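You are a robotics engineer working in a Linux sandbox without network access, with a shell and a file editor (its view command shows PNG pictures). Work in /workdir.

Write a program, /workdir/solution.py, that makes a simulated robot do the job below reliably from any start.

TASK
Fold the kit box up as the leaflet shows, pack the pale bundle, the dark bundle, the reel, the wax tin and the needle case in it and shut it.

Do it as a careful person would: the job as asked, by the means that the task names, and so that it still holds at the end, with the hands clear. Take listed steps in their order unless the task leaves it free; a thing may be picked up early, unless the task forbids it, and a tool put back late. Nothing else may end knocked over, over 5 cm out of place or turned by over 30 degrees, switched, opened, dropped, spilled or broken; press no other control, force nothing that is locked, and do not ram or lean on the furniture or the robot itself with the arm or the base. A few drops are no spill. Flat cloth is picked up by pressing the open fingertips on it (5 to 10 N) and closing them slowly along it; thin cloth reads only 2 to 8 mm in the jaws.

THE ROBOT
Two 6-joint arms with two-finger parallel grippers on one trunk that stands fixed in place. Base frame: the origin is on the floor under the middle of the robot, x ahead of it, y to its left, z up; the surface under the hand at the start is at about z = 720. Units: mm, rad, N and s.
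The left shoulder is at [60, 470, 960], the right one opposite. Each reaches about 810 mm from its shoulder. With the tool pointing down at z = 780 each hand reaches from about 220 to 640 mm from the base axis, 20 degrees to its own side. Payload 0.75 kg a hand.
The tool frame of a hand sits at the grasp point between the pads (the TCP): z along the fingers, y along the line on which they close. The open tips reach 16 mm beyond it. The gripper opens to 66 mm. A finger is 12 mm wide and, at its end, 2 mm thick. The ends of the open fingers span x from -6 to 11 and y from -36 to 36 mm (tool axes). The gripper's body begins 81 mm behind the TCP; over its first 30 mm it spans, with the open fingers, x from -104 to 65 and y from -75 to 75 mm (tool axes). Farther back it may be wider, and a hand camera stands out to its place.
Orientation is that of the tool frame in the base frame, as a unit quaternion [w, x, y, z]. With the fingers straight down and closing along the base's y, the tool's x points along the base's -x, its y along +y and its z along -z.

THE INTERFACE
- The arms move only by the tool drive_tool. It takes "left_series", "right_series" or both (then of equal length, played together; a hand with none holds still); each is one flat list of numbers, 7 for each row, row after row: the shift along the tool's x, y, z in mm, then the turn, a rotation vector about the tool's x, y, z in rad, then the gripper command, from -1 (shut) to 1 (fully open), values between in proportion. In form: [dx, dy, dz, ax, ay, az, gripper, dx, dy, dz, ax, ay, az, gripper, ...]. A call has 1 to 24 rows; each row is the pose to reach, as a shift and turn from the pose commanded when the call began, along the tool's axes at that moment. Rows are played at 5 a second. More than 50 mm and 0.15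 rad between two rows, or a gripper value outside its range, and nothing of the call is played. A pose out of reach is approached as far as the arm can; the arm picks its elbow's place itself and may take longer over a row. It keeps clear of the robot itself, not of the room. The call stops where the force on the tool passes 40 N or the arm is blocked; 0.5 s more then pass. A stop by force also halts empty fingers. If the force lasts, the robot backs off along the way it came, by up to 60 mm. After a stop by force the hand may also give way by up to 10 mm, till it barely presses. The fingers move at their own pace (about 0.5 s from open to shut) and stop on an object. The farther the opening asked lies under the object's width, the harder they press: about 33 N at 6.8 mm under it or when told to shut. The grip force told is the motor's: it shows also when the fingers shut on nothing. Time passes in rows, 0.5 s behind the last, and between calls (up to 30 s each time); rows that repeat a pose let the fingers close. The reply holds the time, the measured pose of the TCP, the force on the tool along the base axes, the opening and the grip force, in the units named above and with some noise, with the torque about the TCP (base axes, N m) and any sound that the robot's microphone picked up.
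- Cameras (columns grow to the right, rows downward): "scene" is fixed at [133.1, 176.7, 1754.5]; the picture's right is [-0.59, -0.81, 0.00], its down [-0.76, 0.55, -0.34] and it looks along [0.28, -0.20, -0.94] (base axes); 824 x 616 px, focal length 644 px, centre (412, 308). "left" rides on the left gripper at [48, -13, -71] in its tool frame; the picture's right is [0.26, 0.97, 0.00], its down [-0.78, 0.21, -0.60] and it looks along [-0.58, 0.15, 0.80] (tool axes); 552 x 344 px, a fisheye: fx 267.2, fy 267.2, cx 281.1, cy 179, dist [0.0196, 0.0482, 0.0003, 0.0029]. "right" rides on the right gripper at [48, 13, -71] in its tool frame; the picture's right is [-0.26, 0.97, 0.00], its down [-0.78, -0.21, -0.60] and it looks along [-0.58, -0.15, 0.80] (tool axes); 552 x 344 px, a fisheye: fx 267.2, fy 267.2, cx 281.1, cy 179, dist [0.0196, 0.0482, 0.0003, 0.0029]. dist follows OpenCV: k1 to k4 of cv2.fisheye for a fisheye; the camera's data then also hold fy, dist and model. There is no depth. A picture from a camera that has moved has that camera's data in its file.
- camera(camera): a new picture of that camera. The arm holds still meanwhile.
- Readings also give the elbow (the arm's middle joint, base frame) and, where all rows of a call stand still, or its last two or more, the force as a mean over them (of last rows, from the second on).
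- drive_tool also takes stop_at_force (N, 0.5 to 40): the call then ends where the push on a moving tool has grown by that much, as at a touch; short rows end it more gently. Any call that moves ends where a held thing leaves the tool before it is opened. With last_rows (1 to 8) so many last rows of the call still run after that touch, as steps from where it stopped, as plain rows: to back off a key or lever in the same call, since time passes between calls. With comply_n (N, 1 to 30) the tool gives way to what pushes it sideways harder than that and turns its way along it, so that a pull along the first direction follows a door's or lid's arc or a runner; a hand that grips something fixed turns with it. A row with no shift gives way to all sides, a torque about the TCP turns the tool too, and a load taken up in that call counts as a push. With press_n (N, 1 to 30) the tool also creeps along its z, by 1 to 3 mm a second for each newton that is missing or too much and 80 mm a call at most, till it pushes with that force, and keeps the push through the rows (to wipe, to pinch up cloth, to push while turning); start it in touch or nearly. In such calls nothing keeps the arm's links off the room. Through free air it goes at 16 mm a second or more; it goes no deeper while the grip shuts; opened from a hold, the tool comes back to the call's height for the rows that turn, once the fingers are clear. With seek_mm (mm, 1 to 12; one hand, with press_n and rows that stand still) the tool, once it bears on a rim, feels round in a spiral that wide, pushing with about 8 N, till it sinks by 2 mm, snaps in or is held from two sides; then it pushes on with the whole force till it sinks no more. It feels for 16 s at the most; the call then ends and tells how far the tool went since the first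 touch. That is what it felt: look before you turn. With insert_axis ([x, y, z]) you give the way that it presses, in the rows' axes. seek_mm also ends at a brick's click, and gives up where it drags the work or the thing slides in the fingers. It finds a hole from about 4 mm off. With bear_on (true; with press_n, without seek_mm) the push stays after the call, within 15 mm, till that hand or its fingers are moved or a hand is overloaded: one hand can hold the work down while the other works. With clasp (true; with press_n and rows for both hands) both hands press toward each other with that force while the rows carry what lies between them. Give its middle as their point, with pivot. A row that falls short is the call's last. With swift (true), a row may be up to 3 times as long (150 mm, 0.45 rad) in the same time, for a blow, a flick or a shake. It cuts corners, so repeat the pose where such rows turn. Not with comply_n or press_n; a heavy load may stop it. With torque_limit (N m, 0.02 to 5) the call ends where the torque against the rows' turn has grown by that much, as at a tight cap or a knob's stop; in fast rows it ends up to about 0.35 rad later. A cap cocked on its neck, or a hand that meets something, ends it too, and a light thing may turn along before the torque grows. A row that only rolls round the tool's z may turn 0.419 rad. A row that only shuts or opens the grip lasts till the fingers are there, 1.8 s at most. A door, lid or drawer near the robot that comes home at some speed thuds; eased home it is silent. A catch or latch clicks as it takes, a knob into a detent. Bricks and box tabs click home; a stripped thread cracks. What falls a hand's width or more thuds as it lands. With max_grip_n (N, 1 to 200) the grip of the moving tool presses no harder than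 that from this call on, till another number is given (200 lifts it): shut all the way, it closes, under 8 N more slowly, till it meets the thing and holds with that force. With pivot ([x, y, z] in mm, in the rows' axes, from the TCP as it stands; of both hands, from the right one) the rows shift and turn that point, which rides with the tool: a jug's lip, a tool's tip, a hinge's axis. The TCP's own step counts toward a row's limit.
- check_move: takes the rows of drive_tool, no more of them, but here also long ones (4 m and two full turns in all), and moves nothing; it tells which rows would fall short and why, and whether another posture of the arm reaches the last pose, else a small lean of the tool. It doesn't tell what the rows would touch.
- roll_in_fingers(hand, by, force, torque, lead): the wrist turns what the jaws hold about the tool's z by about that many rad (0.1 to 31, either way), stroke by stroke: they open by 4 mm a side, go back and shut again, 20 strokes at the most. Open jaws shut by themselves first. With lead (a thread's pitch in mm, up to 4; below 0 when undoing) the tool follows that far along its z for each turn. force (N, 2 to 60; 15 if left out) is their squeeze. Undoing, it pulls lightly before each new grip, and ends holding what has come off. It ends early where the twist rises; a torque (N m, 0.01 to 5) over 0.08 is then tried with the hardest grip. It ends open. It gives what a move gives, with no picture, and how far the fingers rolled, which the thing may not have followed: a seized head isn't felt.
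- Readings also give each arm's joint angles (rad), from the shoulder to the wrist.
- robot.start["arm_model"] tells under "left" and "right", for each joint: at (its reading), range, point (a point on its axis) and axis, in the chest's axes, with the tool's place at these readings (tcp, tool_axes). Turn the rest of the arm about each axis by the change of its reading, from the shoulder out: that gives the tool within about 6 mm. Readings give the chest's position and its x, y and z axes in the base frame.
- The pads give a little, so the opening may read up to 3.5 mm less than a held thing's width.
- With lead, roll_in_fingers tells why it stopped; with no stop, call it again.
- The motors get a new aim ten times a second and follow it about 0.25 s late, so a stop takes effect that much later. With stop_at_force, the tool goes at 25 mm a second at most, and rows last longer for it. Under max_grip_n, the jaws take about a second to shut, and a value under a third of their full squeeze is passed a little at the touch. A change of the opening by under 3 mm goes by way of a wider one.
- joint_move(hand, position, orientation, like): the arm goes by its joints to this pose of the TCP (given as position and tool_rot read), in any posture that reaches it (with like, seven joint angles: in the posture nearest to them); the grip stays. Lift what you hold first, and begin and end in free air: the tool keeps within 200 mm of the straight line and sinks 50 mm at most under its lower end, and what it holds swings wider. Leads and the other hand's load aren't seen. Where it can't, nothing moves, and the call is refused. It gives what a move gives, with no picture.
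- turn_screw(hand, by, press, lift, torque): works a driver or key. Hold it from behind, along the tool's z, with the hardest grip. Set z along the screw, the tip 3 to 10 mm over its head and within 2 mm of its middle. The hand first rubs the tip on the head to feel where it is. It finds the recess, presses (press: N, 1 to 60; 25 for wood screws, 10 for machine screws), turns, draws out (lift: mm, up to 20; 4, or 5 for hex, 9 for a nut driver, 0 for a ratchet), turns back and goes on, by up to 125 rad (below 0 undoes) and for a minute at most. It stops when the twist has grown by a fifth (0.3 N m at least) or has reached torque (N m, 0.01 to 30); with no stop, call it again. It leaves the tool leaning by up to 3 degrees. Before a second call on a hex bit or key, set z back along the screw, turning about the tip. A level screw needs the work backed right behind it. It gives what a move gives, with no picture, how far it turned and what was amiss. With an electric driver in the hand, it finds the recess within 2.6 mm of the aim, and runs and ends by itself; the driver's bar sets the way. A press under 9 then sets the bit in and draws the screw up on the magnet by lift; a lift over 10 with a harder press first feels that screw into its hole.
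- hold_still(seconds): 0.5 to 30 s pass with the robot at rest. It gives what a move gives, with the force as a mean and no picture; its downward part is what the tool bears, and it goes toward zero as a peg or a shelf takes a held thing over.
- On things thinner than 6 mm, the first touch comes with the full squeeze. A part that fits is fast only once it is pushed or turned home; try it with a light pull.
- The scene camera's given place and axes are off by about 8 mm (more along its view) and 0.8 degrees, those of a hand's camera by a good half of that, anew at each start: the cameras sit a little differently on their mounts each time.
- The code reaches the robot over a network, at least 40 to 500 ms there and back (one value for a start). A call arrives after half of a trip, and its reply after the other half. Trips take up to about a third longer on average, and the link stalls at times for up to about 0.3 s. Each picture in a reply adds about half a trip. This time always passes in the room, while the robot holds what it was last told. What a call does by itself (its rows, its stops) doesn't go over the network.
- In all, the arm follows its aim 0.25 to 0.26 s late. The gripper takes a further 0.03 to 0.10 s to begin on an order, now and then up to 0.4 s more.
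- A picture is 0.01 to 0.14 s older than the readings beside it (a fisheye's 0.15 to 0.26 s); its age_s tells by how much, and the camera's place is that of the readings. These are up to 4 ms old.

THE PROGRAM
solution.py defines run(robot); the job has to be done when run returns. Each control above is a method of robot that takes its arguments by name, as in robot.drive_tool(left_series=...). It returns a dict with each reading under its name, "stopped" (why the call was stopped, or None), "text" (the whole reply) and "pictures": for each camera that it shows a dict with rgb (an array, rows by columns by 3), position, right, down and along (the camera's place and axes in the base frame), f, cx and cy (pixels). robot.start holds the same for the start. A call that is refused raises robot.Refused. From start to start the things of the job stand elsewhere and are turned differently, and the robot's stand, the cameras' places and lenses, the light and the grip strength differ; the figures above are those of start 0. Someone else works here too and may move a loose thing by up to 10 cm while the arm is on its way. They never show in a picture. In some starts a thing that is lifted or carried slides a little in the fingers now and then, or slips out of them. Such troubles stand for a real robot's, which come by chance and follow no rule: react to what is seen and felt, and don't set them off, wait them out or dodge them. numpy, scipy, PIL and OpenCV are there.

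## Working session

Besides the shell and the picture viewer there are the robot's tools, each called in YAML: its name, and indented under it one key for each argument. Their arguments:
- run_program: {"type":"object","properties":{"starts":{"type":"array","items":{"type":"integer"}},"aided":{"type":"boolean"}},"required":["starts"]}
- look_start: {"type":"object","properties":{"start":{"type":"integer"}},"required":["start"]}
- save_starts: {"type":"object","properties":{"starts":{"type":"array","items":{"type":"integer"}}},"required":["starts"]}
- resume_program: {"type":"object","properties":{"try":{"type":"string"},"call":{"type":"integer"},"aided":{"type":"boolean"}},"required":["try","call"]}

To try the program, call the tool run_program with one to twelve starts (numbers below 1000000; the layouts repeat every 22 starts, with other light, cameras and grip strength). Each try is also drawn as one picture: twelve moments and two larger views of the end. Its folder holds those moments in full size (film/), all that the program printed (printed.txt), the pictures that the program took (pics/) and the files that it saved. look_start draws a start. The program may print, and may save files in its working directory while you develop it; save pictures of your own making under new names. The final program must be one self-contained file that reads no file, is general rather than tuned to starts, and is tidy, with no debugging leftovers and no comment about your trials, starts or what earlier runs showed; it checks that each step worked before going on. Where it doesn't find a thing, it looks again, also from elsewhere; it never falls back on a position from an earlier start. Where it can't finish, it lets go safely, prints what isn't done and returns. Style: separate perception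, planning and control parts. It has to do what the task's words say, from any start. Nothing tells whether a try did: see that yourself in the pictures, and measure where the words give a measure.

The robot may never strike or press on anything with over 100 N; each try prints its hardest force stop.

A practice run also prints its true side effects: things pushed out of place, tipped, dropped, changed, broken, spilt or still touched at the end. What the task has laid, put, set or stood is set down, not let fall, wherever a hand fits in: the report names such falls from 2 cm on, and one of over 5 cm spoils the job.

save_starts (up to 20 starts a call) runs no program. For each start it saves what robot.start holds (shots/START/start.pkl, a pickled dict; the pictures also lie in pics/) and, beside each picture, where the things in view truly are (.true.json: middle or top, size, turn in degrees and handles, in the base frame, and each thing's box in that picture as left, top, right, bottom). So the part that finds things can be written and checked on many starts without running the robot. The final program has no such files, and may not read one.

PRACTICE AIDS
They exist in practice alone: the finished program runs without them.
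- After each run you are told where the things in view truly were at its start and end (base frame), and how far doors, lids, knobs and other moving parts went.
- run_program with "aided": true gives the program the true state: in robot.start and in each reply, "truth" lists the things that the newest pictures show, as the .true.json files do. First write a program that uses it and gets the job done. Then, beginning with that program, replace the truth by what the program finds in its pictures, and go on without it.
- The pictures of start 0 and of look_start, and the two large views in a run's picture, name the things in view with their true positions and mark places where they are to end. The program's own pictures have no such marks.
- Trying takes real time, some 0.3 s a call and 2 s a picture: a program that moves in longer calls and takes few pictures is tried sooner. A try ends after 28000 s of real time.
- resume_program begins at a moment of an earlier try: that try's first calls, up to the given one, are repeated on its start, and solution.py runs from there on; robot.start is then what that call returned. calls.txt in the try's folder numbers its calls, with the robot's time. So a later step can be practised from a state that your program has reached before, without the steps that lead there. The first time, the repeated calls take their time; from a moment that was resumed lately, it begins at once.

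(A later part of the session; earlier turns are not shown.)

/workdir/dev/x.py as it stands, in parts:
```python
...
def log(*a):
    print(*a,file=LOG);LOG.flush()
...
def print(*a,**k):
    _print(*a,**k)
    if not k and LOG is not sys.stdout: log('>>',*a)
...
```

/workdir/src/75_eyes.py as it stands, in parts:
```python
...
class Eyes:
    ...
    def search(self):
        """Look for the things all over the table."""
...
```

run_program:
  starts: [157,179,201,164,186,208,223,245,267]
  aided: true

```text
start 157: the program ran to its end; ended at 998 s after 735 calls; force stops 0; side effects: kit box inner is still touched; picture: runs/044_start157/film.png
truly, at the start (base frame, mm): kit box middle [433.0, -83.0, 721.0], turned 22.0 degrees; pale bundle middle [619.0, 282.0, 732.0], turned 9.0 degrees; kit box inside top [433.0, -81.0, 723.0], turned 22.0 degrees; dark bundle middle [509.0, 382.0, 732.0], turned 40.0 degrees; reel middle [548.0, -314.0, 732.0], turned -133.0 degrees; wax tin middle [424.0, -406.0, 730.0], turned 172.0 degrees; needle case middle [599.0, -400.0, 729.0], turned -158.0 degrees; kit box back wall middle [391.0, 21.0, 721.0], turned to -0.0 degrees (shut 90.0, open 0.0); kit box lid middle [352.0, 121.0, 721.0], turned to 0.0 degrees (shut 90.0, open 0.0); kit box left lid wing middle [261.0, 88.0, 721.0], turned to 0.0 degrees (shut 90.0, open 0.0); kit box left back ear middle [292.0, -19.0, 721.0], turned to 0.0 degrees (shut 90.0, open 0.0); kit box inner wall middle [496.0, -240.0, 721.0], turned to -0.0 degrees (shut 90.0, open 0.0); kit box wall top middle [486.0, -214.0, 721.0], turned to -0.0 degrees (shut 90.0, open 0.0); kit box left front ear middle [376.0, -227.0, 721.0], turned to -0.0 degrees (shut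 90.0, open 0.0); kit box right lid wing middle [440.0, 160.0, 721.0], turned to 0.0 degrees (shut 90.0, open 0.0); kit box right back ear middle [491.0, 61.0, 721.0], turned to 0.0 degrees (shut 90.0, open 0.0)
truly, at the end (base frame, mm): kit box middle [292.0, -14.0, 722.0], turned -71.0 degrees; pale bundle middle [619.0, 282.0, 732.0], turned 9.0 degrees; kit box inside top [294.0, -14.0, 723.0], turned -71.0 degrees; dark bundle middle [509.0, 382.0, 732.0], turned 40.0 degrees; reel middle [548.0, -314.0, 732.0], turned -133.0 degrees; wax tin middle [424.0, -406.0, 730.0], turned 172.0 degrees; needle case middle [599.0, -400.0, 729.0], turned -158.0 degrees; gift tray middle [450.0, 585.0, 734.0], turned -90.0 degrees; pale slat middle [463.0, -606.0, 748.0], turned -90.0 degrees; kit box left back ear middle [364.0, 123.0, 725.0], turned to 0.0 degrees (shut 90.0, open 0.0); kit box right front ear middle [220.0, -152.0, 722.0], turned to -0.0 degrees (shut 90.0, open 0.0); kit box right side middle [327.0, -116.0, 722.0], turned to 0.1 degrees (shut 90.0, open 0.0); kit box left lid wing middle [472.0, 149.0, 722.0], turned to 0.4 degrees (shut 90.0, open 0.0); pale slat middle [463.0, -658.0, 748.0], turned -89.0 degrees; kit box left side middle [258.0, 87.0, 725.0], turned to 8.9 degrees (shut 90.0, open 0.0); kit box right back ear middle [432.0, -80.0, 722.0], turned to 0.1 degrees (shut 90.0, open 0.0)
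truly, parts that move: kit box back wall turns from 90 (shut) to 0 (open) degrees: -0 at the start, -0.2 to 0.1 on the way, -0 at the end; kit box lid turns from 90 (shut) to 0 (open) degrees: 0 at the start, -0.1 to 0.2 on the way, 0 at the end; kit box left lid wing turns from 90 (shut) to 0 (open) degrees: 0 at the start, -0.1 to 11 on the way, 0.4 at the end; kit box left back ear turns from 90 (shut) to 0 (open) degrees: 0 at the start, 0 to 0.1 on the way, 0 at the end; kit box inner wall turns from 90 (shut) to 0 (open) degrees: -0 at the start, -0 to -0 on the way, -0 at the end; kit box wall top turns from 90 (shut) to 0 (open) degrees: -0 at the start, -0 to -0 on the way, 0 at the end; kit box left front ear turns from 90 (shut) to 0 (open) degrees: -0 at the start, -0 to -0 on the way, -0 at the end; kit box right lid wing turns from 90 (shut) to 0 (open) degrees: 0 at the start, 0 to 0.6 on the way, 0.6 at the end

start 179: the program ran to its end; ended at 1088 s after 783 calls; force stops 0; side effects: none; picture: runs/044_start179/film.png
truly, at the start (base frame, mm): kit box middle [433.0, -83.0, 721.0], turned 22.0 degrees; pale bundle middle [619.0, 282.0, 732.0], turned 9.0 degrees; kit box inside top [433.0, -81.0, 723.0], turned 22.0 degrees; dark bundle middle [509.0, 382.0, 732.0], turned 40.0 degrees; reel middle [548.0, -314.0, 732.0], turned -133.0 degrees; wax tin middle [424.0, -406.0, 730.0], turned 172.0 degrees; needle case middle [599.0, -400.0, 729.0], turned -158.0 degrees; kit box left front ear middle [376.0, -227.0, 721.0], turned to -0.0 degrees (shut 90.0, open 0.0); kit box wall top middle [486.0, -214.0, 721.0], turned to -0.0 degrees (shut 90.0, open 0.0); kit box inner wall middle [496.0, -240.0, 721.0],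 turned to -0.0 degrees (shut 90.0, open 0.0); kit box front wall middle [475.0, -187.0, 721.0], turned to -0.0 degrees (shut 90.0, open 0.0); kit box lid middle [352.0, 121.0, 721.0], turned to 0.0 degrees (shut 90.0, open 0.0); kit box left lid wing middle [261.0, 88.0, 721.0], turned to 0.0 degrees (shut 90.0, open 0.0); kit box back wall middle [391.0, 21.0, 721.0], turned to -0.0 degrees (shut 90.0, open 0.0); kit box left side middle [334.0, -123.0, 721.0], turned to -0.0 degrees (shut 90.0, open 0.0); kit box lid flap middle [314.0, 216.0, 721.0], turned to 0.0 degrees (shut 90.0, open 0.0)
truly, at the end (base frame, mm): kit box middle [295.0, -57.0, 722.0], turned -52.0 degrees; pale bundle middle [619.0, 282.0, 732.0], turned 9.0 degrees; kit box inside top [297.0, -56.0, 723.0], turned -52.0 degrees; dark bundle middle [509.0, 382.0, 732.0], turned 40.0 degrees; reel middle [548.0, -314.0, 732.0], turned -133.0 degrees; wax tin middle [424.0, -406.0, 730.0], turned 172.0 degrees; needle case middle [599.0, -400.0, 729.0], turned -158.0 degrees; kit box right front ear middle [274.0, -211.0, 722.0], turned to 0.0 degrees (shut 90.0, open 0.0); kit box left lid wing middle [410.0, 157.0, 724.0], turned to 8.3 degrees (shut 90.0, open 0.0); gift tray middle [450.0, 585.0, 734.0], turned -90.0 degrees; pale slat middle [463.0, -606.0, 748.0], turned -90.0 degrees; kit box right side middle [362.0, -141.0, 722.0], turned to 0.3 degrees (shut 90.0, open 0.0); kit box inner wall middle [163.0, -162.0, 721.0], turned to -0.0 degrees (shut 90.0, open 0.0); kit box left back ear middle [317.0, 95.0, 730.0], turned to 0.0 degrees (shut 90.0, open 0.0); kit box wall top middle [185.0, -145.0, 721.0], turned to -0.0 degrees (shut 90.0, open 0.0); kit box front wall middle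 [207.0, -127.0, 721.0], turned to -0.0 degrees (shut 90.0, open 0.0)
truly, parts that move: kit box left front ear turns from 90 (shut) to 0 (open) degrees: -0 at the start, -0 to -0 on the way, -0 at the end; kit box wall top turns from 90 (shut) to 0 (open) degrees: -0 at the start, -0 to -0 on the way, -0 at the end; kit box inner wall turns from 90 (shut) to 0 (open) degrees: -0 at the start, -0 to -0 on the way, -0 at the end; kit box front wall turns from 90 (shut) to 0 (open) degrees: -0 at the start, -0 to 0.8 on the way, -0 at the end; kit box lid turns from 90 (shut) to 0 (open) degrees: 0 at the start, -0.2 to 0.2 on the way, 0 at the end; kit box left lid wing turns from 90 (shut) to 0 (open) degrees: 0 at the start, 0 to 27.5 on the way, 8.3 at the end; kit box back wall turns from 90 (shut) to 0 (open) degrees: -0 at the start, -0.2 to 0.2 on the way, -0 at the end; kit box left side turns from 90 (shut) to 0 (open) degrees: -0 at the start, -0 to 49.3 on the way, 20.6 at the end

start 201: the program ran to its end; ended at 1097 s after 850 calls; force stops 1, the hardest at 40 N; side effects: none; picture: runs/044_start201/film.png
truly, at the start (base frame, mm): kit box middle [433.0, -83.0, 721.0], turned 22.0 degrees; pale bundle middle [619.0, 282.0, 732.0], turned 9.0 degrees; kit box inside top [433.0, -81.0, 723.0], turned 22.0 degrees; dark bundle middle [509.0, 382.0, 732.0], turned 40.0 degrees; reel middle [548.0, -314.0, 732.0], turned -133.0 degrees; wax tin middle [424.0, -406.0, 730.0], turned 172.0 degrees; needle case middle [599.0, -400.0, 729.0], turned -158.0 degrees; kit box left front ear middle [376.0, -227.0, 721.0], turned to -0.0 degrees (shut 90.0, open 0.0); kit box lid middle [352.0, 121.0, 721.0], turned to 0.0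 degrees (shut 90.0, open 0.0); kit box back wall middle [391.0, 21.0, 721.0], turned to -0.0 degrees (shut 90.0, open 0.0); kit box left lid wing middle [261.0, 88.0, 721.0], turned to 0.0 degrees (shut 90.0, open 0.0); kit box left side middle [334.0, -123.0, 721.0], turned to -0.0 degrees (shut 90.0, open 0.0); kit box left back ear middle [292.0, -19.0, 721.0], turned to 0.0 degrees (shut 90.0, open 0.0); kit box front wall middle [475.0, -187.0, 721.0], turned to -0.0 degrees (shut 90.0, open 0.0); kit box wall top middle [486.0, -214.0, 721.0], turned to -0.0 degrees (shut 90.0, open 0.0); kit box right lid wing middle [440.0, 160.0, 721.0], turned to 0.0 degrees (shut 90.0, open 0.0)
truly, at the end (base frame, mm): kit box middle [291.0, -1.0, 722.0], turned -81.0 degrees; pale bundle middle [619.0, 282.0, 732.0], turned 9.0 degrees; kit box inside top [293.0, 0.0, 723.0], turned -81.0 degrees; dark bundle middle [509.0, 382.0, 732.0], turned 40.0 degrees; reel middle [548.0, -314.0, 732.0], turned -133.0 degrees; wax tin middle [424.0, -406.0, 730.0], turned 172.0 degrees; needle case middle [599.0, -400.0, 729.0], turned -158.0 degrees; gift tray middle [450.0, 585.0, 734.0], turned -90.0 degrees; pale slat middle [463.0, -606.0, 748.0], turned -90.0 degrees; kit box left back ear middle [384.0, 122.0, 726.0], turned to 0.0 degrees (shut 90.0, open 0.0); kit box left side middle [274.0, 105.0, 726.0], turned to 11.0 degrees (shut 90.0, open 0.0); kit box right side middle [308.0, -107.0, 722.0], turned to 0.1 degrees (shut 90.0, open 0.0); pale slat middle [463.0, -658.0, 748.0], turned -89.0 degrees; kit box right front ear middle [197.0, -125.0, 722.0], turned to 0.1 degrees (shut 90.0, open 0.0); kit box left lid wing middle [495.0, 131.0, 722.0], turned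 to 1.0 degrees (shut 90.0, open 0.0); kit box right back ear middle [419.0, -88.0, 722.0], turned to 0.2 degrees (shut 90.0, open 0.0)
truly, parts that move: kit box left front ear turns from 90 (shut) to 0 (open) degrees: -0 at the start, -0 to -0 on the way, -0 at the end; kit box lid turns from 90 (shut) to 0 (open) degrees: 0 at the start, -0.1 to 0.2 on the way, 0 at the end; kit box back wall turns from 90 (shut) to 0 (open) degrees: -0 at the start, -0.2 to 0.2 on the way, -0 at the end; kit box left lid wing turns from 90 (shut) to 0 (open) degrees: 0 at the start, 0 to 12.2 on the way, 1 at the end; kit box left side turns from 90 (shut) to 0 (open) degrees: -0 at the start, -0 to 11 on the way, 11 at the end; kit box left back ear turns from 90 (shut) to 0 (open) degrees: 0 at the start, 0 to 0.1 on the way, 0 at the end; kit box front wall turns from 90 (shut) to 0 (open) degrees: -0 at the start, -0 to 0.6 on the way, 0 at the end; kit box wall top turns from 90 (shut) to 0 (open) degrees: -0 at the start, -0 to -0 on the way, 0 at the end
Setback (bring): a move was cut short: stopped in row 3 (left hand): the force on the tool passed its limit at 40 N (the readings are from after the stop); the commanded pose is now the measured one

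start 164: the program ran to its end; ended at 900 s after 686 calls; force stops 1, the hardest at 40 N; side effects: none; picture: runs/044_start164/film.png
truly, at the start (base frame, mm): kit box middle [455.0, -10.0, 722.0], turned 22.0 degrees; pale bundle middle [590.0, 184.0, 732.0], turned 34.0 degrees; kit box inside top [454.0, -8.0, 723.0], turned 22.0 degrees; dark bundle middle [572.0, 327.0, 732.0], turned -18.0 degrees; reel middle [695.0, -396.0, 732.0], turned 131.0 degrees; wax tin middle [375.0, -395.0, 730.0], turned -15.0 degrees; needle case middle [537.0, -303.0, 729.0], turned -127.0 degrees; kit box left front ear middle [398.0, -154.0, 722.0], turned to -0.0 degrees (shut 90.0, open 0.0); kit box inner wall middle [519.0, -167.0, 722.0], turned to -0.0 degrees (shut 90.0, open 0.0); kit box wall top middle [508.0, -140.0, 722.0], turned to -0.0 degrees (shut 90.0, open 0.0); kit box left lid wing middle [280.0, 159.0, 722.0], turned to -0.0 degrees (shut 90.0, open 0.0); kit box left back ear middle [313.0, 53.0, 722.0], turned to -0.0 degrees (shut 90.0, open 0.0); kit box lid middle [371.0, 193.0, 722.0], turned to 0.0 degrees (shut 90.0, open 0.0); kit box front wall middle [497.0, -114.0, 722.0], turned to -0.0 degrees (shut 90.0, open 0.0); kit box back wall middle [412.0, 94.0, 722.0], turned to -0.0 degrees (shut 90.0, open 0.0); kit box left side middle [355.0, -50.0, 722.0], turned to -0.0 degrees (shut 90.0, open 0.0)
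truly, at the end (base frame, mm): kit box middle [282.0, -23.0, 722.0], turned -63.0 degrees; pale bundle middle [590.0, 184.0, 732.0], turned 34.0 degrees; kit box inside top [283.0, -22.0, 723.0], turned -63.0 degrees; dark bundle middle [572.0, 327.0, 732.0], turned -18.0 degrees; reel middle [695.0, -396.0, 732.0], turned 131.0 degrees; wax tin middle [375.0, -395.0, 730.0], turned -15.0 degrees; needle case middle [537.0, -303.0, 729.0], turned -127.0 degrees; gift tray middle [450.0, 485.0, 734.0], turned -90.0 degrees; kit box right front ear middle [230.0, -169.0, 722.0], turned to 0.1 degrees (shut 90.0, open 0.0); kit box left lid wing middle [436.0, 165.0, 724.0], turned to 7.9 degrees (shut 90.0, open 0.0); kit box left back ear middle [333.0, 123.0, 725.0], turned to 0.0 degrees (shut 90.0, open 0.0); kit box right side middle [331.0, -118.0, 722.0], turned to 0.2 degrees (shut 90.0, open 0.0); kit box left side middle [233.0, 73.0, 725.0], turned to 6.9 degrees (shut 90.0, open 0.0); kit box right back ear middle [430.0, -67.0, 722.0], turned to 0.1 degrees (shut 90.0, open 0.0); pale slat middle [463.0, -706.0, 748.0], turned -90.0 degrees; kit box front wall middle [182.0, -74.0, 721.0], turned to -0.0 degrees (shut 90.0, open 0.0)
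truly, parts that move: kit box left front ear turns from 90 (shut) to 0 (open) degrees: -0 at the start, -0 to -0 on the way, 0 at the end; kit box inner wall turns from 90 (shut) to 0 (open) degrees: -0 at the start, -0 to -0 on the way, -0 at the end; kit box wall top turns from 90 (shut) to 0 (open) degrees: -0 at the start, -0 to -0 on the way, 0 at the end; kit box left lid wing turns from 90 (shut) to 0 (open) degrees: -0 at the start, -0 to 27.2 on the way, 7.9 at the end; kit box left back ear turns from 90 (shut) to 0 (open) degrees: -0 at the start, -0 to 0.1 on the way, 0 at the end; kit box lid turns from 90 (shut) to 0 (open) degrees: 0 at the start, -0.1 to 0.2 on the way, 0 at the end; kit box front wall turns from 90 (shut) to 0 (open) degrees: -0 at the start, -0 to 0.1 on the way, -0 at the end; kit box back wall turns from 90 (shut) to 0 (open) degrees: -0 at the start, -0.2 to 0.1 on the way, -0 at the end

start 186: the program ran to its end; ended at 1044 s after 755 calls; force stops 0; side effects: none; picture: runs/044_start186/film.png
truly, at the start (base frame, mm): kit box middle [455.0, -10.0, 722.0], turned 22.0 degrees; pale bundle middle [590.0, 184.0, 732.0], turned 34.0 degrees; kit box inside top [454.0, -8.0, 723.0], turned 22.0 degrees; dark bundle middle [572.0, 327.0, 732.0], turned -18.0 degrees; reel middle [695.0, -396.0, 732.0], turned 131.0 degrees; wax tin middle [375.0, -395.0, 730.0], turned -15.0 degrees; needle case middle [537.0, -303.0, 729.0], turned -127.0 degrees; kit box left front ear middle [398.0, -154.0, 722.0], turned to -0.0 degrees (shut 90.0, open 0.0); kit box inner wall middle [519.0, -167.0, 722.0], turned to -0.0 degrees (shut 90.0, open 0.0); kit box wall top middle [508.0, -140.0, 722.0], turned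 to -0.0 degrees (shut 90.0, open 0.0); kit box left back ear middle [313.0, 53.0, 722.0], turned to -0.0 degrees (shut 90.0, open 0.0); kit box front wall middle [497.0, -114.0, 722.0], turned to -0.0 degrees (shut 90.0, open 0.0); kit box left lid wing middle [280.0, 159.0, 722.0], turned to -0.0 degrees (shut 90.0, open 0.0); kit box left side middle [355.0, -50.0, 722.0], turned to -0.0 degrees (shut 90.0, open 0.0); kit box back wall middle [412.0, 94.0, 722.0], turned to -0.0 degrees (shut 90.0, open 0.0); kit box lid middle [371.0, 193.0, 722.0], turned to 0.0 degrees (shut 90.0, open 0.0)
truly, at the end (base frame, mm): kit box middle [281.0, -46.0, 722.0], turned -56.0 degrees; pale bundle middle [590.0, 184.0, 732.0], turned 34.0 degrees; kit box inside top [283.0, -45.0, 723.0], turned -56.0 degrees; dark bundle middle [572.0, 327.0, 732.0], turned -18.0 degrees; reel middle [695.0, -396.0, 732.0], turned 131.0 degrees; wax tin middle [375.0, -395.0, 730.0], turned -15.0 degrees; needle case middle [537.0, -303.0, 729.0], turned -127.0 degrees; gift tray middle [450.0, 485.0, 734.0], turned -90.0 degrees; kit box right front ear middle [247.0, -197.0, 722.0], turned to 0.1 degrees (shut 90.0, open 0.0); kit box left lid wing middle [413.0, 158.0, 725.0], turned to 11.2 degrees (shut 90.0, open 0.0); kit box right side middle [340.0, -135.0, 722.0], turned to 0.1 degrees (shut 90.0, open 0.0); kit box left back ear middle [315.0, 105.0, 725.0], turned to 0.0 degrees (shut 90.0, open 0.0); kit box wall top middle [164.0, -124.0, 721.0], turned to -0.0 degrees (shut 90.0, open 0.0); kit box inner wall middle [140.0, -140.0, 721.0], turned to -0.0 degrees (shut 90.0, open 0.0); kit box front wall middle [188.0, -108.0, 721.0], turned to -0.0 degrees (shut 90.0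, open 0.0); kit box right back ear middle [433.0, -73.0, 722.0], turned to 0.1 degrees (shut 90.0, open 0.0)
truly, parts that move: kit box left front ear turns from 90 (shut) to 0 (open) degrees: -0 at the start, -0 to 0.2 on the way, 0.1 at the end; kit box inner wall turns from 90 (shut) to 0 (open) degrees: -0 at the start, -0 to -0 on the way, -0 at the end; kit box wall top turns from 90 (shut) to 0 (open) degrees: -0 at the start, -0 to -0 on the way, -0 at the end; kit box left back ear turns from 90 (shut) to 0 (open) degrees: -0 at the start, -0 to 0.1 on the way, 0 at the end; kit box front wall turns from 90 (shut) to 0 (open) degrees: -0 at the start, -0 to 0.4 on the way, -0 at the end; kit box left lid wing turns from 90 (shut) to 0 (open) degrees: -0 at the start, -0 to 32.7 on the way, 11.2 at the end; kit box left side turns from 90 (shut) to 0 (open) degrees: -0 at the start, -0 to 13.3 on the way, 8.5 at the end; kit box back wall turns from 90 (shut) to 0 (open) degrees: -0 at the start, -0.2 to 0.1 on the way, -0 at the end

start 208: the program ran to its end; ended at 1113 s after 720 calls; force stops 2, the hardest at 40 N; side effects: none; picture: runs/044_start208/film.png
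truly, at the start (base frame, mm): kit box middle [455.0, -10.0, 722.0], turned 22.0 degrees; pale bundle middle [590.0, 184.0, 732.0], turned 34.0 degrees; kit box inside top [454.0, -8.0, 723.0], turned 22.0 degrees; dark bundle middle [572.0, 327.0, 732.0], turned -18.0 degrees; reel middle [695.0, -396.0, 732.0], turned 131.0 degrees; wax tin middle [375.0, -395.0, 730.0], turned -15.0 degrees; needle case middle [537.0, -303.0, 729.0], turned -127.0 degrees; kit box left back ear middle [313.0, 53.0, 722.0], turned to -0.0 degrees (shut 90.0, open 0.0); kit box back wall middle [412.0, 94.0, 722.0], turned to -0.0 degrees (shut 90.0, open 0.0); kit box left lid wing middle [280.0, 159.0, 722.0], turned to -0.0 degrees (shut 90.0, open 0.0); kit box lid middle [371.0, 193.0, 722.0], turned to 0.0 degrees (shut 90.0, open 0.0); kit box left side middle [355.0, -50.0, 722.0], turned to -0.0 degrees (shut 90.0, open 0.0); kit box left front ear middle [398.0, -154.0, 722.0], turned to -0.0 degrees (shut 90.0, open 0.0); kit box right back ear middle [511.0, 134.0, 722.0], turned to -0.0 degrees (shut 90.0, open 0.0); kit box right lid wing middle [460.0, 233.0, 722.0], turned to -0.0 degrees (shut 90.0, open 0.0); kit box lid flap middle [332.0, 288.0, 722.0], turned to -0.0 degrees (shut 90.0, open 0.0)
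truly, at the end (base frame, mm): kit box middle [275.0, -40.0, 722.0], turned -61.0 degrees; pale bundle middle [590.0, 184.0, 732.0], turned 34.0 degrees; kit box inside top [277.0, -39.0, 723.0], turned -61.0 degrees; dark bundle middle [572.0, 327.0, 732.0], turned -18.0 degrees; reel middle [695.0, -396.0, 732.0], turned 131.0 degrees; wax tin middle [375.0, -395.0, 730.0], turned -15.0 degrees; needle case middle [537.0, -303.0, 729.0], turned -127.0 degrees; gift tray middle [450.0, 485.0, 734.0], turned -90.0 degrees; kit box right front ear middle [229.0, -188.0, 722.0], turned to 0.1 degrees (shut 90.0, open 0.0); kit box right side middle [327.0, -133.0, 722.0], turned to 0.1 degrees (shut 90.0, open 0.0); kit box left lid wing middle [423.0, 153.0, 722.0], turned to 0.1 degrees (shut 90.0, open 0.0); kit box left back ear middle [321.0, 108.0, 727.0], turned to 0.0 degrees (shut 90.0, open 0.0); kit box right back ear middle [425.0, -79.0, 722.0], turned to 0.1 degrees (shut 90.0, open 0.0); kit box front wall middle [177.0, -94.0, 721.0], turned to -0.1 degrees (shut 90.0, open 0.0); kit box wall top middle [152.0, -108.0, 721.0], turned to -0.0 degrees (shut 90.0, open 0.0); kit box inner wall middle [127.0, -122.0, 721.0], turned to -0.0 degrees (shut 90.0, open 0.0)
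truly, parts that move: kit box left back ear turns from 90 (shut) to 0 (open) degrees: -0 at the start, -0 to 0.1 on the way, 0 at the end; kit box back wall turns from 90 (shut) to 0 (open) degrees: -0 at the start, -0.1 to 0.1 on the way, -0 at the end; kit box left lid wing turns from 90 (shut) to 0 (open) degrees: -0 at the start, -0 to 10.6 on the way, 0.1 at the end; kit box lid turns from 90 (shut) to 0 (open) degrees: 0 at the start, -0.1 to 0.2 on the way, 0 at the end; kit box left side turns from 90 (shut) to 0 (open) degrees: -0 at the start, -0 to 34.3 on the way, 12.2 at the end; kit box left front ear turns from 90 (shut) to 0 (open) degrees: -0 at the start, -0 to -0 on the way, -0 at the end; kit box right back ear turns from 90 (shut) to 0 (open) degrees: -0 at the start, -0 to 0.2 on the way, 0.1 at the end; kit box right lid wing turns from 90 (shut) to 0 (open) degrees: -0 at the start, -0 to 0.6 on the way, 0.6 at the end

start 223: the program ran to its end; ended at 990 s after 689 calls; force stops 1, the hardest at 40 N; side effects: none; picture: runs/044_start223/film.png
truly, at the start (base frame, mm): kit box middle [433.0, -83.0, 721.0], turned 22.0 degrees; pale bundle middle [619.0, 282.0, 732.0], turned 9.0 degrees; kit box inside top [433.0, -81.0, 723.0], turned 22.0 degrees; dark bundle middle [509.0, 382.0, 732.0], turned 40.0 degrees; reel middle [548.0, -314.0, 732.0], turned -133.0 degrees; wax tin middle [424.0, -406.0, 730.0], turned 172.0 degrees; needle case middle [599.0, -400.0, 729.0], turned -158.0 degrees; kit box left front ear middle [376.0, -227.0, 721.0], turned to -0.0 degrees (shut 90.0, open 0.0); kit box wall top middle [486.0, -214.0, 721.0], turned to -0.0 degrees (shut 90.0, open 0.0); kit box inner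 wall middle [496.0, -240.0, 721.0], turned to -0.0 degrees (shut 90.0, open 0.0); kit box front wall middle [475.0, -187.0, 721.0], turned to -0.0 degrees (shut 90.0, open 0.0); kit box left side middle [334.0, -123.0, 721.0], turned to -0.0 degrees (shut 90.0, open 0.0); kit box right front ear middle [574.0, -148.0, 721.0], turned to -0.0 degrees (shut 90.0, open 0.0); kit box left lid wing middle [261.0, 88.0, 721.0], turned to 0.0 degrees (shut 90.0, open 0.0); kit box left back ear middle [292.0, -19.0, 721.0], turned to 0.0 degrees (shut 90.0, open 0.0); kit box lid middle [352.0, 121.0, 721.0], turned to 0.0 degrees (shut 90.0, open 0.0)
truly, at the end (base frame, mm): kit box middle [294.0, -9.0, 722.0], turned -70.0 degrees; pale bundle middle [619.0, 282.0, 732.0], turned 9.0 degrees; kit box inside top [296.0, -9.0, 723.0], turned -70.0 degrees; dark bundle middle [509.0, 382.0, 732.0], turned 40.0 degrees; reel middle [548.0, -314.0, 732.0], turned -133.0 degrees; wax tin middle [424.0, -406.0, 730.0], turned 172.0 degrees; needle case middle [599.0, -400.0, 729.0], turned -158.0 degrees; pale slat middle [463.0, -606.0, 748.0], turned -90.0 degrees; gift tray middle [450.0, 585.0, 734.0], turned -90.0 degrees; kit box left back ear middle [362.0, 129.0, 728.0], turned to 0.0 degrees (shut 90.0, open 0.0); kit box right front ear middle [225.0, -149.0, 722.0], turned to 0.1 degrees (shut 90.0, open 0.0); kit box left lid wing middle [469.0, 158.0, 722.0], turned to 0.2 degrees (shut 90.0, open 0.0); kit box right side middle [331.0, -110.0, 722.0], turned to 0.1 degrees (shut 90.0, open 0.0); pale slat middle [463.0, -658.0, 748.0], turned -89.0 degrees; kit box left side middle [257.0, 90.0, 728.0], turned to 14.2 degrees (shut 90.0, open 0.0); kit box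 right back ear middle [436.0, -71.0, 722.0], turned to 0.2 degrees (shut 90.0, open 0.0)
truly, parts that move: kit box left front ear turns from 90 (shut) to 0 (open) degrees: -0 at the start, -0 to -0 on the way, -0 at the end; kit box wall top turns from 90 (shut) to 0 (open) degrees: -0 at the start, -0 to -0 on the way, 0 at the end; kit box inner wall turns from 90 (shut) to 0 (open) degrees: -0 at the start, -0 to -0 on the way, -0 at the end; kit box front wall turns from 90 (shut) to 0 (open) degrees: -0 at the start, -0 to 0.4 on the way, 0 at the end; kit box left side turns from 90 (shut) to 0 (open) degrees: -0 at the start, -0 to 38.2 on the way, 14.2 at the end; kit box right front ear turns from 90 (shut) to 0 (open) degrees: -0 at the start, -0 to 0.2 on the way, 0.1 at the end; kit box left lid wing turns from 90 (shut) to 0 (open) degrees: 0 at the start, 0 to 11.1 on the way, 0.2 at the end; kit box left back ear turns from 90 (shut) to 0 (open) degrees: 0 at the start, 0 to 0.1 on the way, 0 at the end

start 245: the program ran to its end; ended at 1077 s after 806 calls; force stops 0; side effects: none; picture: runs/044_start245/film.png
truly, at the start (base frame, mm): kit box middle [433.0, -83.0, 721.0], turned 22.0 degrees; pale bundle middle [619.0, 282.0, 732.0], turned 9.0 degrees; kit box inside top [433.0, -81.0, 723.0], turned 22.0 degrees; dark bundle middle [509.0, 382.0, 732.0], turned 40.0 degrees; reel middle [548.0, -314.0, 732.0], turned -133.0 degrees; wax tin middle [424.0, -406.0, 730.0], turned 172.0 degrees; needle case middle [599.0, -400.0, 729.0], turned -158.0 degrees; kit box left front ear middle [376.0, -227.0, 721.0], turned to -0.0 degrees (shut 90.0, open 0.0); kit box inner wall middle [496.0, -240.0, 721.0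], turned to -0.0 degrees (shut 90.0, open 0.0); kit box wall top middle [486.0, -214.0, 721.0], turned to -0.0 degrees (shut 90.0, open 0.0); kit box lid middle [352.0, 121.0, 721.0], turned to 0.0 degrees (shut 90.0, open 0.0); kit box front wall middle [475.0, -187.0, 721.0], turned to -0.0 degrees (shut 90.0, open 0.0); kit box back wall middle [391.0, 21.0, 721.0], turned to -0.0 degrees (shut 90.0, open 0.0); kit box left lid wing middle [261.0, 88.0, 721.0], turned to 0.0 degrees (shut 90.0, open 0.0); kit box left back ear middle [292.0, -19.0, 721.0], turned to 0.0 degrees (shut 90.0, open 0.0); kit box right lid wing middle [440.0, 160.0, 721.0], turned to 0.0 degrees (shut 90.0, open 0.0)
truly, at the end (base frame, mm): kit box middle [290.0, -45.0, 722.0], turned -59.0 degrees; pale bundle middle [619.0, 282.0, 732.0], turned 9.0 degrees; kit box inside top [292.0, -44.0, 723.0], turned -59.0 degrees; dark bundle middle [509.0, 382.0, 732.0], turned 40.0 degrees; reel middle [548.0, -314.0, 732.0], turned -133.0 degrees; wax tin middle [424.0, -406.0, 730.0], turned 172.0 degrees; needle case middle [599.0, -400.0, 729.0], turned -158.0 degrees; kit box right front ear middle [249.0, -194.0, 722.0], turned to -0.0 degrees (shut 90.0, open 0.0); gift tray middle [450.0, 585.0, 734.0], turned -90.0 degrees; pale slat middle [463.0, -606.0, 748.0], turned -90.0 degrees; kit box left lid wing middle [431.0, 153.0, 725.0], turned to 9.7 degrees (shut 90.0, open 0.0); kit box right side middle [345.0, -137.0, 722.0], turned to 0.1 degrees (shut 90.0, open 0.0); kit box left back ear middle [331.0, 105.0, 724.0], turned to 0.0 degrees (shut 90.0, open 0.0); pale slat middle [463.0, -658.0, 748.0], turned -89.0 degrees; kit box wall top middle [169.0, -117.0, 721.0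], turned to -0.0 degrees (shut 90.0, open 0.0); kit box inner wall middle [145.0, -132.0, 721.0], turned to -0.0 degrees (shut 90.0, open 0.0)
truly, parts that move: kit box left front ear turns from 90 (shut) to 0 (open) degrees: -0 at the start, -0 to -0 on the way, 0 at the end; kit box inner wall turns from 90 (shut) to 0 (open) degrees: -0 at the start, -0 to -0 on the way, -0 at the end; kit box wall top turns from 90 (shut) to 0 (open) degrees: -0 at the start, -0 to -0 on the way, -0 at the end; kit box lid turns from 90 (shut) to 0 (open) degrees: 0 at the start, -0.1 to 0.2 on the way, 0 at the end; kit box front wall turns from 90 (shut) to 0 (open) degrees: -0 at the start, -0 to 0.3 on the way, 0 at the end; kit box back wall turns from 90 (shut) to 0 (open) degrees: -0 at the start, -0.2 to 0.1 on the way, -0 at the end; kit box left lid wing turns from 90 (shut) to 0 (open) degrees: 0 at the start, 0 to 30.5 on the way, 9.7 at the end; kit box left back ear turns from 90 (shut) to 0 (open) degrees: 0 at the start, 0 to 0.1 on the way, 0 at the end

start 267: the program ran to its end; ended at 1024 s after 738 calls; force stops 1, the hardest at 40 N; side effects: none; picture: runs/044_start267/film.png
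truly, at the start (base frame, mm): kit box middle [433.0, -83.0, 721.0], turned 22.0 degrees; pale bundle middle [619.0, 282.0, 732.0], turned 9.0 degrees; kit box inside top [433.0, -81.0, 723.0], turned 22.0 degrees; dark bundle middle [509.0, 382.0, 732.0], turned 40.0 degrees; reel middle [548.0, -314.0, 732.0], turned -133.0 degrees; wax tin middle [424.0, -406.0, 730.0], turned 172.0 degrees; needle case middle [599.0, -400.0, 729.0], turned -158.0 degrees; kit box lid middle [352.0, 121.0, 721.0], turned to 0.0 degrees (shut 90.0, open 0.0); kit box back wall middle [391.0, 21.0, 721.0], turned to -0.0 degrees (shut 90.0, open 0.0); kit box left lid wing middle [261.0, 88.0, 721.0], turned to 0.0 degrees (shut 90.0, open 0.0); kit box left back ear middle [292.0, -19.0, 721.0], turned to 0.0 degrees (shut 90.0, open 0.0); kit box right lid wing middle [440.0, 160.0, 721.0], turned to 0.0 degrees (shut 90.0, open 0.0); kit box inner wall middle [496.0, -240.0, 721.0], turned to -0.0 degrees (shut 90.0, open 0.0); kit box right back ear middle [491.0, 61.0, 721.0], turned to 0.0 degrees (shut 90.0, open 0.0); kit box lid flap middle [314.0, 216.0, 721.0], turned to 0.0 degrees (shut 90.0, open 0.0); kit box wall top middle [486.0, -214.0, 721.0], turned to -0.0 degrees (shut 90.0, open 0.0)
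truly, at the end (base frame, mm): kit box middle [277.0, -37.0, 722.0], turned -64.0 degrees; pale bundle middle [619.0, 282.0, 732.0], turned 9.0 degrees; kit box inside top [278.0, -37.0, 723.0], turned -64.0 degrees; dark bundle middle [509.0, 382.0, 732.0], turned 40.0 degrees; reel middle [548.0, -314.0, 732.0], turned -133.0 degrees; wax tin middle [424.0, -406.0, 730.0], turned 172.0 degrees; needle case middle [599.0, -400.0, 729.0], turned -158.0 degrees; kit box right front ear middle [221.0, -182.0, 722.0], turned to -0.0 degrees (shut 90.0, open 0.0); gift tray middle [450.0, 585.0, 734.0], turned -90.0 degrees; pale slat middle [463.0, -606.0, 748.0], turned -90.0 degrees; kit box right side middle [323.0, -134.0, 722.0], turned to 0.1 degrees (shut 90.0, open 0.0); kit box left lid wing middle [436.0, 146.0, 723.0], turned to 3.1 degrees (shut 90.0, open 0.0); kit box left back ear middle [332.0, 107.0, 727.0], turned to 0.0 degrees (shut 90.0, open 0.0); pale slat middle [463.0, -658.0, 748.0], turned -89.0 degrees; kit box right back ear middle [424.0, -86.0, 722.0], turned to 0.2 degrees (shut 90.0, open 0.0); kit box left side middle [231.0, 59.0, 727.0], turned to 11.5 degrees (shut 90.0, open 0.0)
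truly, parts that move: kit box lid turns from 90 (shut) to 0 (open) degrees: 0 at the start, -0.1 to 0.2 on the way, 0 at the end; kit box back wall turns from 90 (shut) to 0 (open) degrees: -0 at the start, -0.1 to 0.2 on the way, -0 at the end; kit box left lid wing turns from 90 (shut) to 0 (open) degrees: 0 at the start, 0 to 10.4 on the way, 3.1 at the end; kit box left back ear turns from 90 (shut) to 0 (open) degrees: 0 at the start, 0 to 0.1 on the way, 0 at the end; kit box right lid wing turns from 90 (shut) to 0 (open) degrees: 0 at the start, 0 to 0.6 on the way, 0.6 at the end; kit box inner wall turns from 90 (shut) to 0 (open) degrees: -0 at the start, -0 to -0 on the way, -0 at the end; kit box right back ear turns from 90 (shut) to 0 (open) degrees: 0 at the start, 0 to 0.2 on the way, 0.2 at the end; kit box lid flap turns from 90 (shut) to 0 (open) degrees: 0 at the start, 0 to 0.5 on the way, 0.4 at the end
```

```bash
cd /workdir; grep -E "^==|TRIAL|glance|Style|setback|Trace" runs/044_start245/log.txt | awk '/glance/{g=$0;sub(/.*\[/,"[",g);sub(/\].*/,"]",g);if(!tr&&last~/==/)print "   ",g;last=$0;next} /TRIAL/{print substr($0,7),g;last=$0;next}{print;last=$0}' | cut -c1-150
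```

```text
== find 0 t=0 #0
== bring 0 t=155 #97
    [414.5 -14.7   6.8]
== bring 0 t=198 #121
    [406.4  -0.8   1.3]
    right Style(lean=-20, flip=1) holder lean 30.0 [51.1 29.9  5.1]
sL (-20, 1) base 15 rest0 0.0 shove 10 in 0.6 lat 0.2 up 8.6 angle 9.0 slip 0.5 rest 0.2 [407.6  -1.6   1.4]
sL (-20, 1) unload 15 rest0 0.2 shove 10 in 0.5 lat -0.1 up 7.2 angle 7.9 slip 0.3 rest 0.5 [408.5  -1.6   1.5]
sL (-20, 1) pre16 15 rest0 0.5 shove 8 in 2.3 lat 1.0 up 5.9 angle 6.4 slip 0.6 rest 0.8 [408.9  -2.    1.9]
sL (-20, 1) lat4 15 rest0 0.8 shove 8 in 0.7 lat -1.5 up 7.3 angle 8.8 slip 0.2 rest 0.3 [409.3  -1.4   1.7]
sL (-20, 1) low 15 rest0 0.3 shove 10 in 0.2 lat -0.4 up 8.7 angle 9.8 slip 0.2 rest 0.0 [409.4  -1.5   1.7]
sL (-20, 1) slow 15 rest0 0.0 shove 8 in 2.8 lat 1.0 up 7.6 angle 8.3 slip 0.1 rest 0.3 [410.2  -1.9   2.2]
sL (-20, 1) tilt2 15 rest0 0.3 shove 8 in 0.9 lat 0.2 up 6.9 angle 7.8 slip 0.2 rest 0.5 [410.3  -1.9   2.2]
    right Style(lean=25, flip=-1) holder lean 30.0 [ 51.  -14.5   5.2]
sL (25, -1) base 15 rest0 0.5 shove 10 in 0.6 lat 0.3 up 7.0 angle 7.1 slip 1.1 rest 0.6 [409.6  -1.    2.4]
sL (25, -1) unload 15 rest0 0.6 shove 8 in 0.3 lat 0.9 up 7.4 angle 8.7 slip 0.1 rest 0.6 [410.7  -0.9   2.9]
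sL (25, -1) pre16 15 rest0 0.6 shove 8 in 1.8 lat 2.3 up 6.7 angle 7.1 slip 0.8 rest 0.6 [411.6  -1.1   3.5]
sL (25, -1) lat4 15 rest0 0.6 shove 8 in 1.0 lat -1.7 up 7.4 angle 8.4 slip 0.4 rest 0.5 [412.6  -0.2   3. ]
sL (25, -1) low 15 rest0 0.5 shove 8 in 0.8 lat 0.7 up 9.3 angle 10.5 slip 0.3 rest 0.0 [412.6  -0.2   3. ]
sL (25, -1) slow 15 rest0 0.0 shove 10 in 42.3 lat 19.8 up 17.4 angle 0.3 slip 17.1 rest 0.3 [412.6  -0.1   3.1]
sL (25, -1) tilt2 15 rest0 0.3 shove 8 in 1.0 lat -0.3 up 8.5 angle 9.7 slip 0.1 rest 0.2 [412.8  -0.2   3.3]
    right Style(lean=5, flip=1) holder lean 30.0 [50.1 30.4  5.3]
sL (5, 1) base 15 rest0 0.2 shove 10 in 0.5 lat 0.6 up 7.2 angle 8.2 slip 0.0 rest 0.3 [413.5  -0.1   3.6]
sL (5, 1) unload 15 rest0 0.3 shove 10 in 1.1 lat 1.6 up 6.1 angle 7.7 slip -0.5 rest 0.4 [414.5  -0.1   4.1]
sL (5, 1) pre16 15 rest0 0.4 shove 10 in 1.8 lat 2.3 up 6.1 angle 6.8 slip 0.4 rest 0.7 [416.6  -0.5   5. ]
sL (5, 1) lat4 15 rest0 0.7 shove 8 in 1.3 lat -0.2 up 6.0 angle 7.7 slip -0.2 rest 0.3 [416.7  -0.5   4.9]
sL (5, 1) low 15 rest0 0.3 shove 10 in 28.8 lat 14.8 up 15.1 angle 0.4 slip 15.0 rest 0.4 [416.9  -0.6   4.9]
sL (5, 1) slow 15 rest0 0.4 shove 10 in 1.2 lat 2.0 up 6.4 angle 8.2 slip -0.5 rest 0.3 [418.1  -1.2   5.6]
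sL (5, 1) tilt2 15 rest0 0.3 shove 8 in 48.5 lat 25.9 up 19.0 angle 0.5 slip 18.8 rest 0.5 [418.3  -1.1   5.9]
sL (5, 1) base 42 rest0 0.5 shove 10 in 39.7 lat 17.7 up 34.6 angle 0.0 slip 35.1 rest 0.0 [419.2  -1.6   6.5]
sL (5, 1) pre16 42 rest0 0.0 shove 10 in 50.6 lat 27.5 up 31.6 angle 0.0 slip 31.6 rest 0.0 [421.1  -2.6   7.9]
sL (5, 1) lat4 42 rest0 0.0 shove 10 in 33.1 lat 4.7 up 37.6 angle 0.2 slip 37.4 rest 0.2 [421.1  -2.9   7.9]
sL (5, 1) unload 42 rest0 0.2 shove 8 in 38.9 lat 15.9 up 35.8 angle 5.0 slip 31.5 rest 5.0 [422.6  -3.1   8.5]
== bring 0 t=634 #464
    [ 403.5 -127.1    1.4]
    left Style(lean=10, flip=1) holder lean 30.0 [ 19.2 164.5   4.9]
wL (10, 1) base 15 rest0 0.1 shove 10 in 4.7 lat 2.4 up 6.7 angle 8.8 slip 0.1 rest 0.6 [ 399.4 -127.6   -0.7]
wL (10, 1) unload 15 rest0 0.6 shove 10 in 4.6 lat 3.1 up 6.2 angle 9.0 slip -0.1 rest 0.5 [ 394.6 -128.3   -3. ]
wL (10, 1) pre16 15 rest0 0.5 shove 10 in 44.0 lat 17.2 up 18.4 angle 1.2 slip 17.9 rest 1.2 [ 381.5 -126.1   -8.2]
wL (10, 1) lat4 15 rest0 1.2 shove 8 in 1.9 lat -0.1 up 5.5 angle 8.5 slip -0.0 rest 0.7 [ 380.9 -125.6   -8.5]
wL (10, 1) low 15 rest0 0.7 shove 10 in 1.0 lat 0.1 up 8.0 angle 11.8 slip -0.4 rest 0.1 [ 380.3 -125.    -8.7]
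wL (10, 1) slow 15 rest0 0.1 shove 10 in 5.3 lat 4.9 up 5.9 angle 8.2 slip -0.3 rest 0.8 [ 375.2 -123.9  -11.2]
wL (10, 1) tilt2 15 rest0 0.8 shove 8 in 30.3 lat 14.2 up 18.1 angle 0.9 slip 18.0 rest 0.9 [ 370.2 -122.2  -13.3]
    left Style(lean=35, flip=-1) holder lean 30.0 [ 19.4 164.6   3.3]
wL (35, -1) base 15 rest0 0.9 shove 10 in 28.1 lat 19.5 up 16.1 angle 0.8 slip 16.2 rest 0.8 [ 359.5 -118.8  -17.6]
wL (35, -1) unload 15 rest0 0.8 shove 10 in 24.6 lat 18.8 up 15.2 angle 0.1 slip 15.7 rest 0.1 [ 345.3 -112.8  -23.9]
wL (35, -1) pre16 15 rest0 0.1 shove 10 in 28.4 lat 22.1 up 17.2 angle 0.2 slip 17.2 rest 0.2 [ 332.3 -105.2  -29.5]
wL (35, -1) lat4 15 rest0 0.2 shove 10 in 0.6 lat -1.0 up 4.5 angle 5.9 slip 0.2 rest 1.3 [ 332.  -104.8  -29.7]
wL (35, -1) low 15 rest0 1.3 shove 10 in 2.8 lat 0.1 up 6.3 angle 8.9 slip 0.6 rest 0.4 [ 329.5 -102.7  -31.1]
wL (35, -1) slow 15 rest0 0.4 shove 10 in 19.6 lat 11.3 up 16.7 angle 0.3 slip 16.8 rest 0.3 [324.8 -99.2 -33.5]
wL (35, -1) tilt2 15 rest0 0.3 shove 8 in 6.5 lat 5.9 up 6.8 angle 9.2 slip 0.1 rest 1.0 [320.2 -95.1 -36. ]
    left Style(lean=-25, flip=1) holder lean 30.0 [ 45.1 163.8   3.6]
wL (-25, 1) base 15 rest0 1.0 shove 10 in 4.6 lat 6.1 up 6.2 angle 9.1 slip 0.1 rest 0.4 [315.8 -90.5 -38.6]
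wL (-25, 1) unload 15 rest0 0.4 shove 10 in 5.2 lat 6.9 up 8.8 angle 11.4 slip 0.5 rest -0.0 [309.5 -79.1 -43.6]
wL (-25, 1) pre16 15 rest0 -0.0 shove 10 in 5.4 lat -7.2 up 5.7 angle 7.2 slip 0.3 rest 1.3 [306.4 -71.7 -46.7]
wL (-25, 1) lat4 15 rest0 1.3 shove 8 in 15.2 lat -9.9 up 19.0 angle 0.2 slip 19.8 rest 0.2 [303.  -64.2 -49.5]
wL (-25, 1) low 15 rest0 0.2 shove 8 in 11.2 lat 5.2 up 16.3 angle 0.4 slip 16.2 rest 0.4 [302.8 -64.1 -49.6]
wL (-25, 1) slow 15 rest0 0.4 shove 10 in 2.4 lat -2.7 up 5.4 angle 8.0 slip -0.4 rest 0.7 [302.3 -61.6 -50.5]
wL (-25, 1) tilt2 15 rest0 0.7 shove 10 in 2.3 lat -2.3 up 5.7 angle 8.9 slip -0.5 rest 0.5 [301.2 -59.1 -51.6]
wL (-25, 1) base 42 rest0 0.5 shove 10 in 18.9 lat 10.1 up 30.5 angle 0.1 slip 30.8 rest 0.1 [300.5 -56.8 -52.5]
wL (-25, 1) pre16 42 rest0 0.1 shove 10 in 24.6 lat 16.7 up 29.2 angle -0.0 slip 29.2 rest -0.0 [298.8 -50.5 -55. ]
wL (-25, 1) lat4 42 rest0 -0.0 shove 8 in 16.5 lat -5.5 up 31.6 angle 1.0 slip 30.8 rest 1.0 [297.5 -45.8 -56.7]
wL (-25, 1) unload 42 rest0 1.0 shove 10 in 7.2 lat -5.0 up 21.1 angle 30.5 slip -0.2 rest 9.7 [296.6 -40.3 -58.9]
```

```bash
cd /workdir; cat > tmp/c4.py <<'E'
import glob,re,collections,numpy as np
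A=collections.defaultdict(list)
for f in sorted(glob.glob('runs/044_*/log.txt')):
    yaw=0
    for l in open(f):
        if 'glance' in l: prev=yaw;yaw=float(re.search(r'\[([^\]]*)\]',l).group(1).split()[2])
        m=re.match(r'TRIAL (\w+) \((-?\d+), (-?\d)\) (\w+) (\d+) (.*)',l)
        if m:
            v=[float(x) for x in re.findall(r' (-?[\d.]+|nan)',' '+m[6].replace('rest0','r'))]
            if abs(prev)<14: A[m[1],int(m[5]),int(m[2]),m[4]].append(v)
for p in ('sL','wL'):
  for lean in sorted({k[2] for k in A if k[0]==p}):
    print(p,lean,'  '.join(f"{t} {sum(v[6]>3 for v in A[p,15,lean,t])}/{len(A[p,15,lean,t])} s{np.median([v[6] for v in A[p,15,lean,t]] or [0]):.1f} l{np.median([v[3] for v in A[p,15,lean,t]] or [0]):.1f}" for t in ('base','unload','pre16','lat4','low','slow','tilt2')))
for k,v in sorted(A.items()):
    if k[1]==42: print(k,[(r[5],r[7]) for r in v])
E
python3 tmp/c4.py
```

```text
sL -20 base 0/9 s0.4 l0.2  unload 0/9 s0.2 l-0.1  pre16 0/8 s0.6 l0.8  lat4 0/8 s0.3 l-1.1  low 0/8 s0.2 l-0.6  slow 0/8 s0.2 l0.3  tilt2 0/8 s-0.1 l0.1
sL 5 base 3/9 s0.3 l1.2  unload 2/9 s0.1 l1.5  pre16 0/9 s0.1 l4.5  lat4 2/9 s0.0 l0.0  low 2/9 s-0.1 l1.0  slow 2/9 s0.2 l1.2  tilt2 2/9 s0.1 l0.9
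sL 25 base 0/9 s0.7 l0.4  unload 0/9 s0.8 l0.3  pre16 0/9 s0.8 l1.2  lat4 6/9 s18.0 l8.6  low 2/9 s1.4 l0.9  slow 2/9 s1.2 l0.4  tilt2 0/9 s-0.2 l-0.4
wL -25 base 0/5 s0.3 l10.5  unload 0/4 s0.2 l12.2  pre16 0/3 s0.5 l20.4  lat4 0/0 s0.0 l0.0  low 0/0 s0.0 l0.0  slow 0/0 s0.0 l0.0  tilt2 0/0 s0.0 l0.0
wL 10 base 1/3 s0.3 l2.5  unload 1/3 s0.3 l5.6  pre16 3/3 s18.4 l17.2  lat4 0/3 s0.2 l-0.1  low 2/3 s16.0 l6.4  slow 1/3 s0.4 l5.2  tilt2 3/3 s18.0 l12.9
wL 35 base 5/5 s12.7 l18.0  unload 2/2 s16.1 l17.9  pre16 1/1 s17.4 l26.7  lat4 0/0 s0.0 l0.0  low 0/0 s0.0 l0.0  slow 0/0 s0.0 l0.0  tilt2 0/0 s0.0 l0.0
('sL', 42, -20, 'base') [(11.0, 11.0), (34.3, 12.2)]
('sL', 42, 5, 'base') [(49.3, 20.7), (8.4, 8.4), (0.0, 0.0)]
('sL', 42, 5, 'lat4') [(0.2, 0.2)]
('sL', 42, 5, 'pre16') [(0.0, 0.0)]
('sL', 42, 5, 'unload') [(5.0, 5.0)]
('sL', 42, 25, 'base') [(0.0, 0.0), (0.1, 0.1), (38.2, 14.2)]
('sL', 42, 25, 'pre16') [(8.8, 8.8), (6.8, 6.8)]
```

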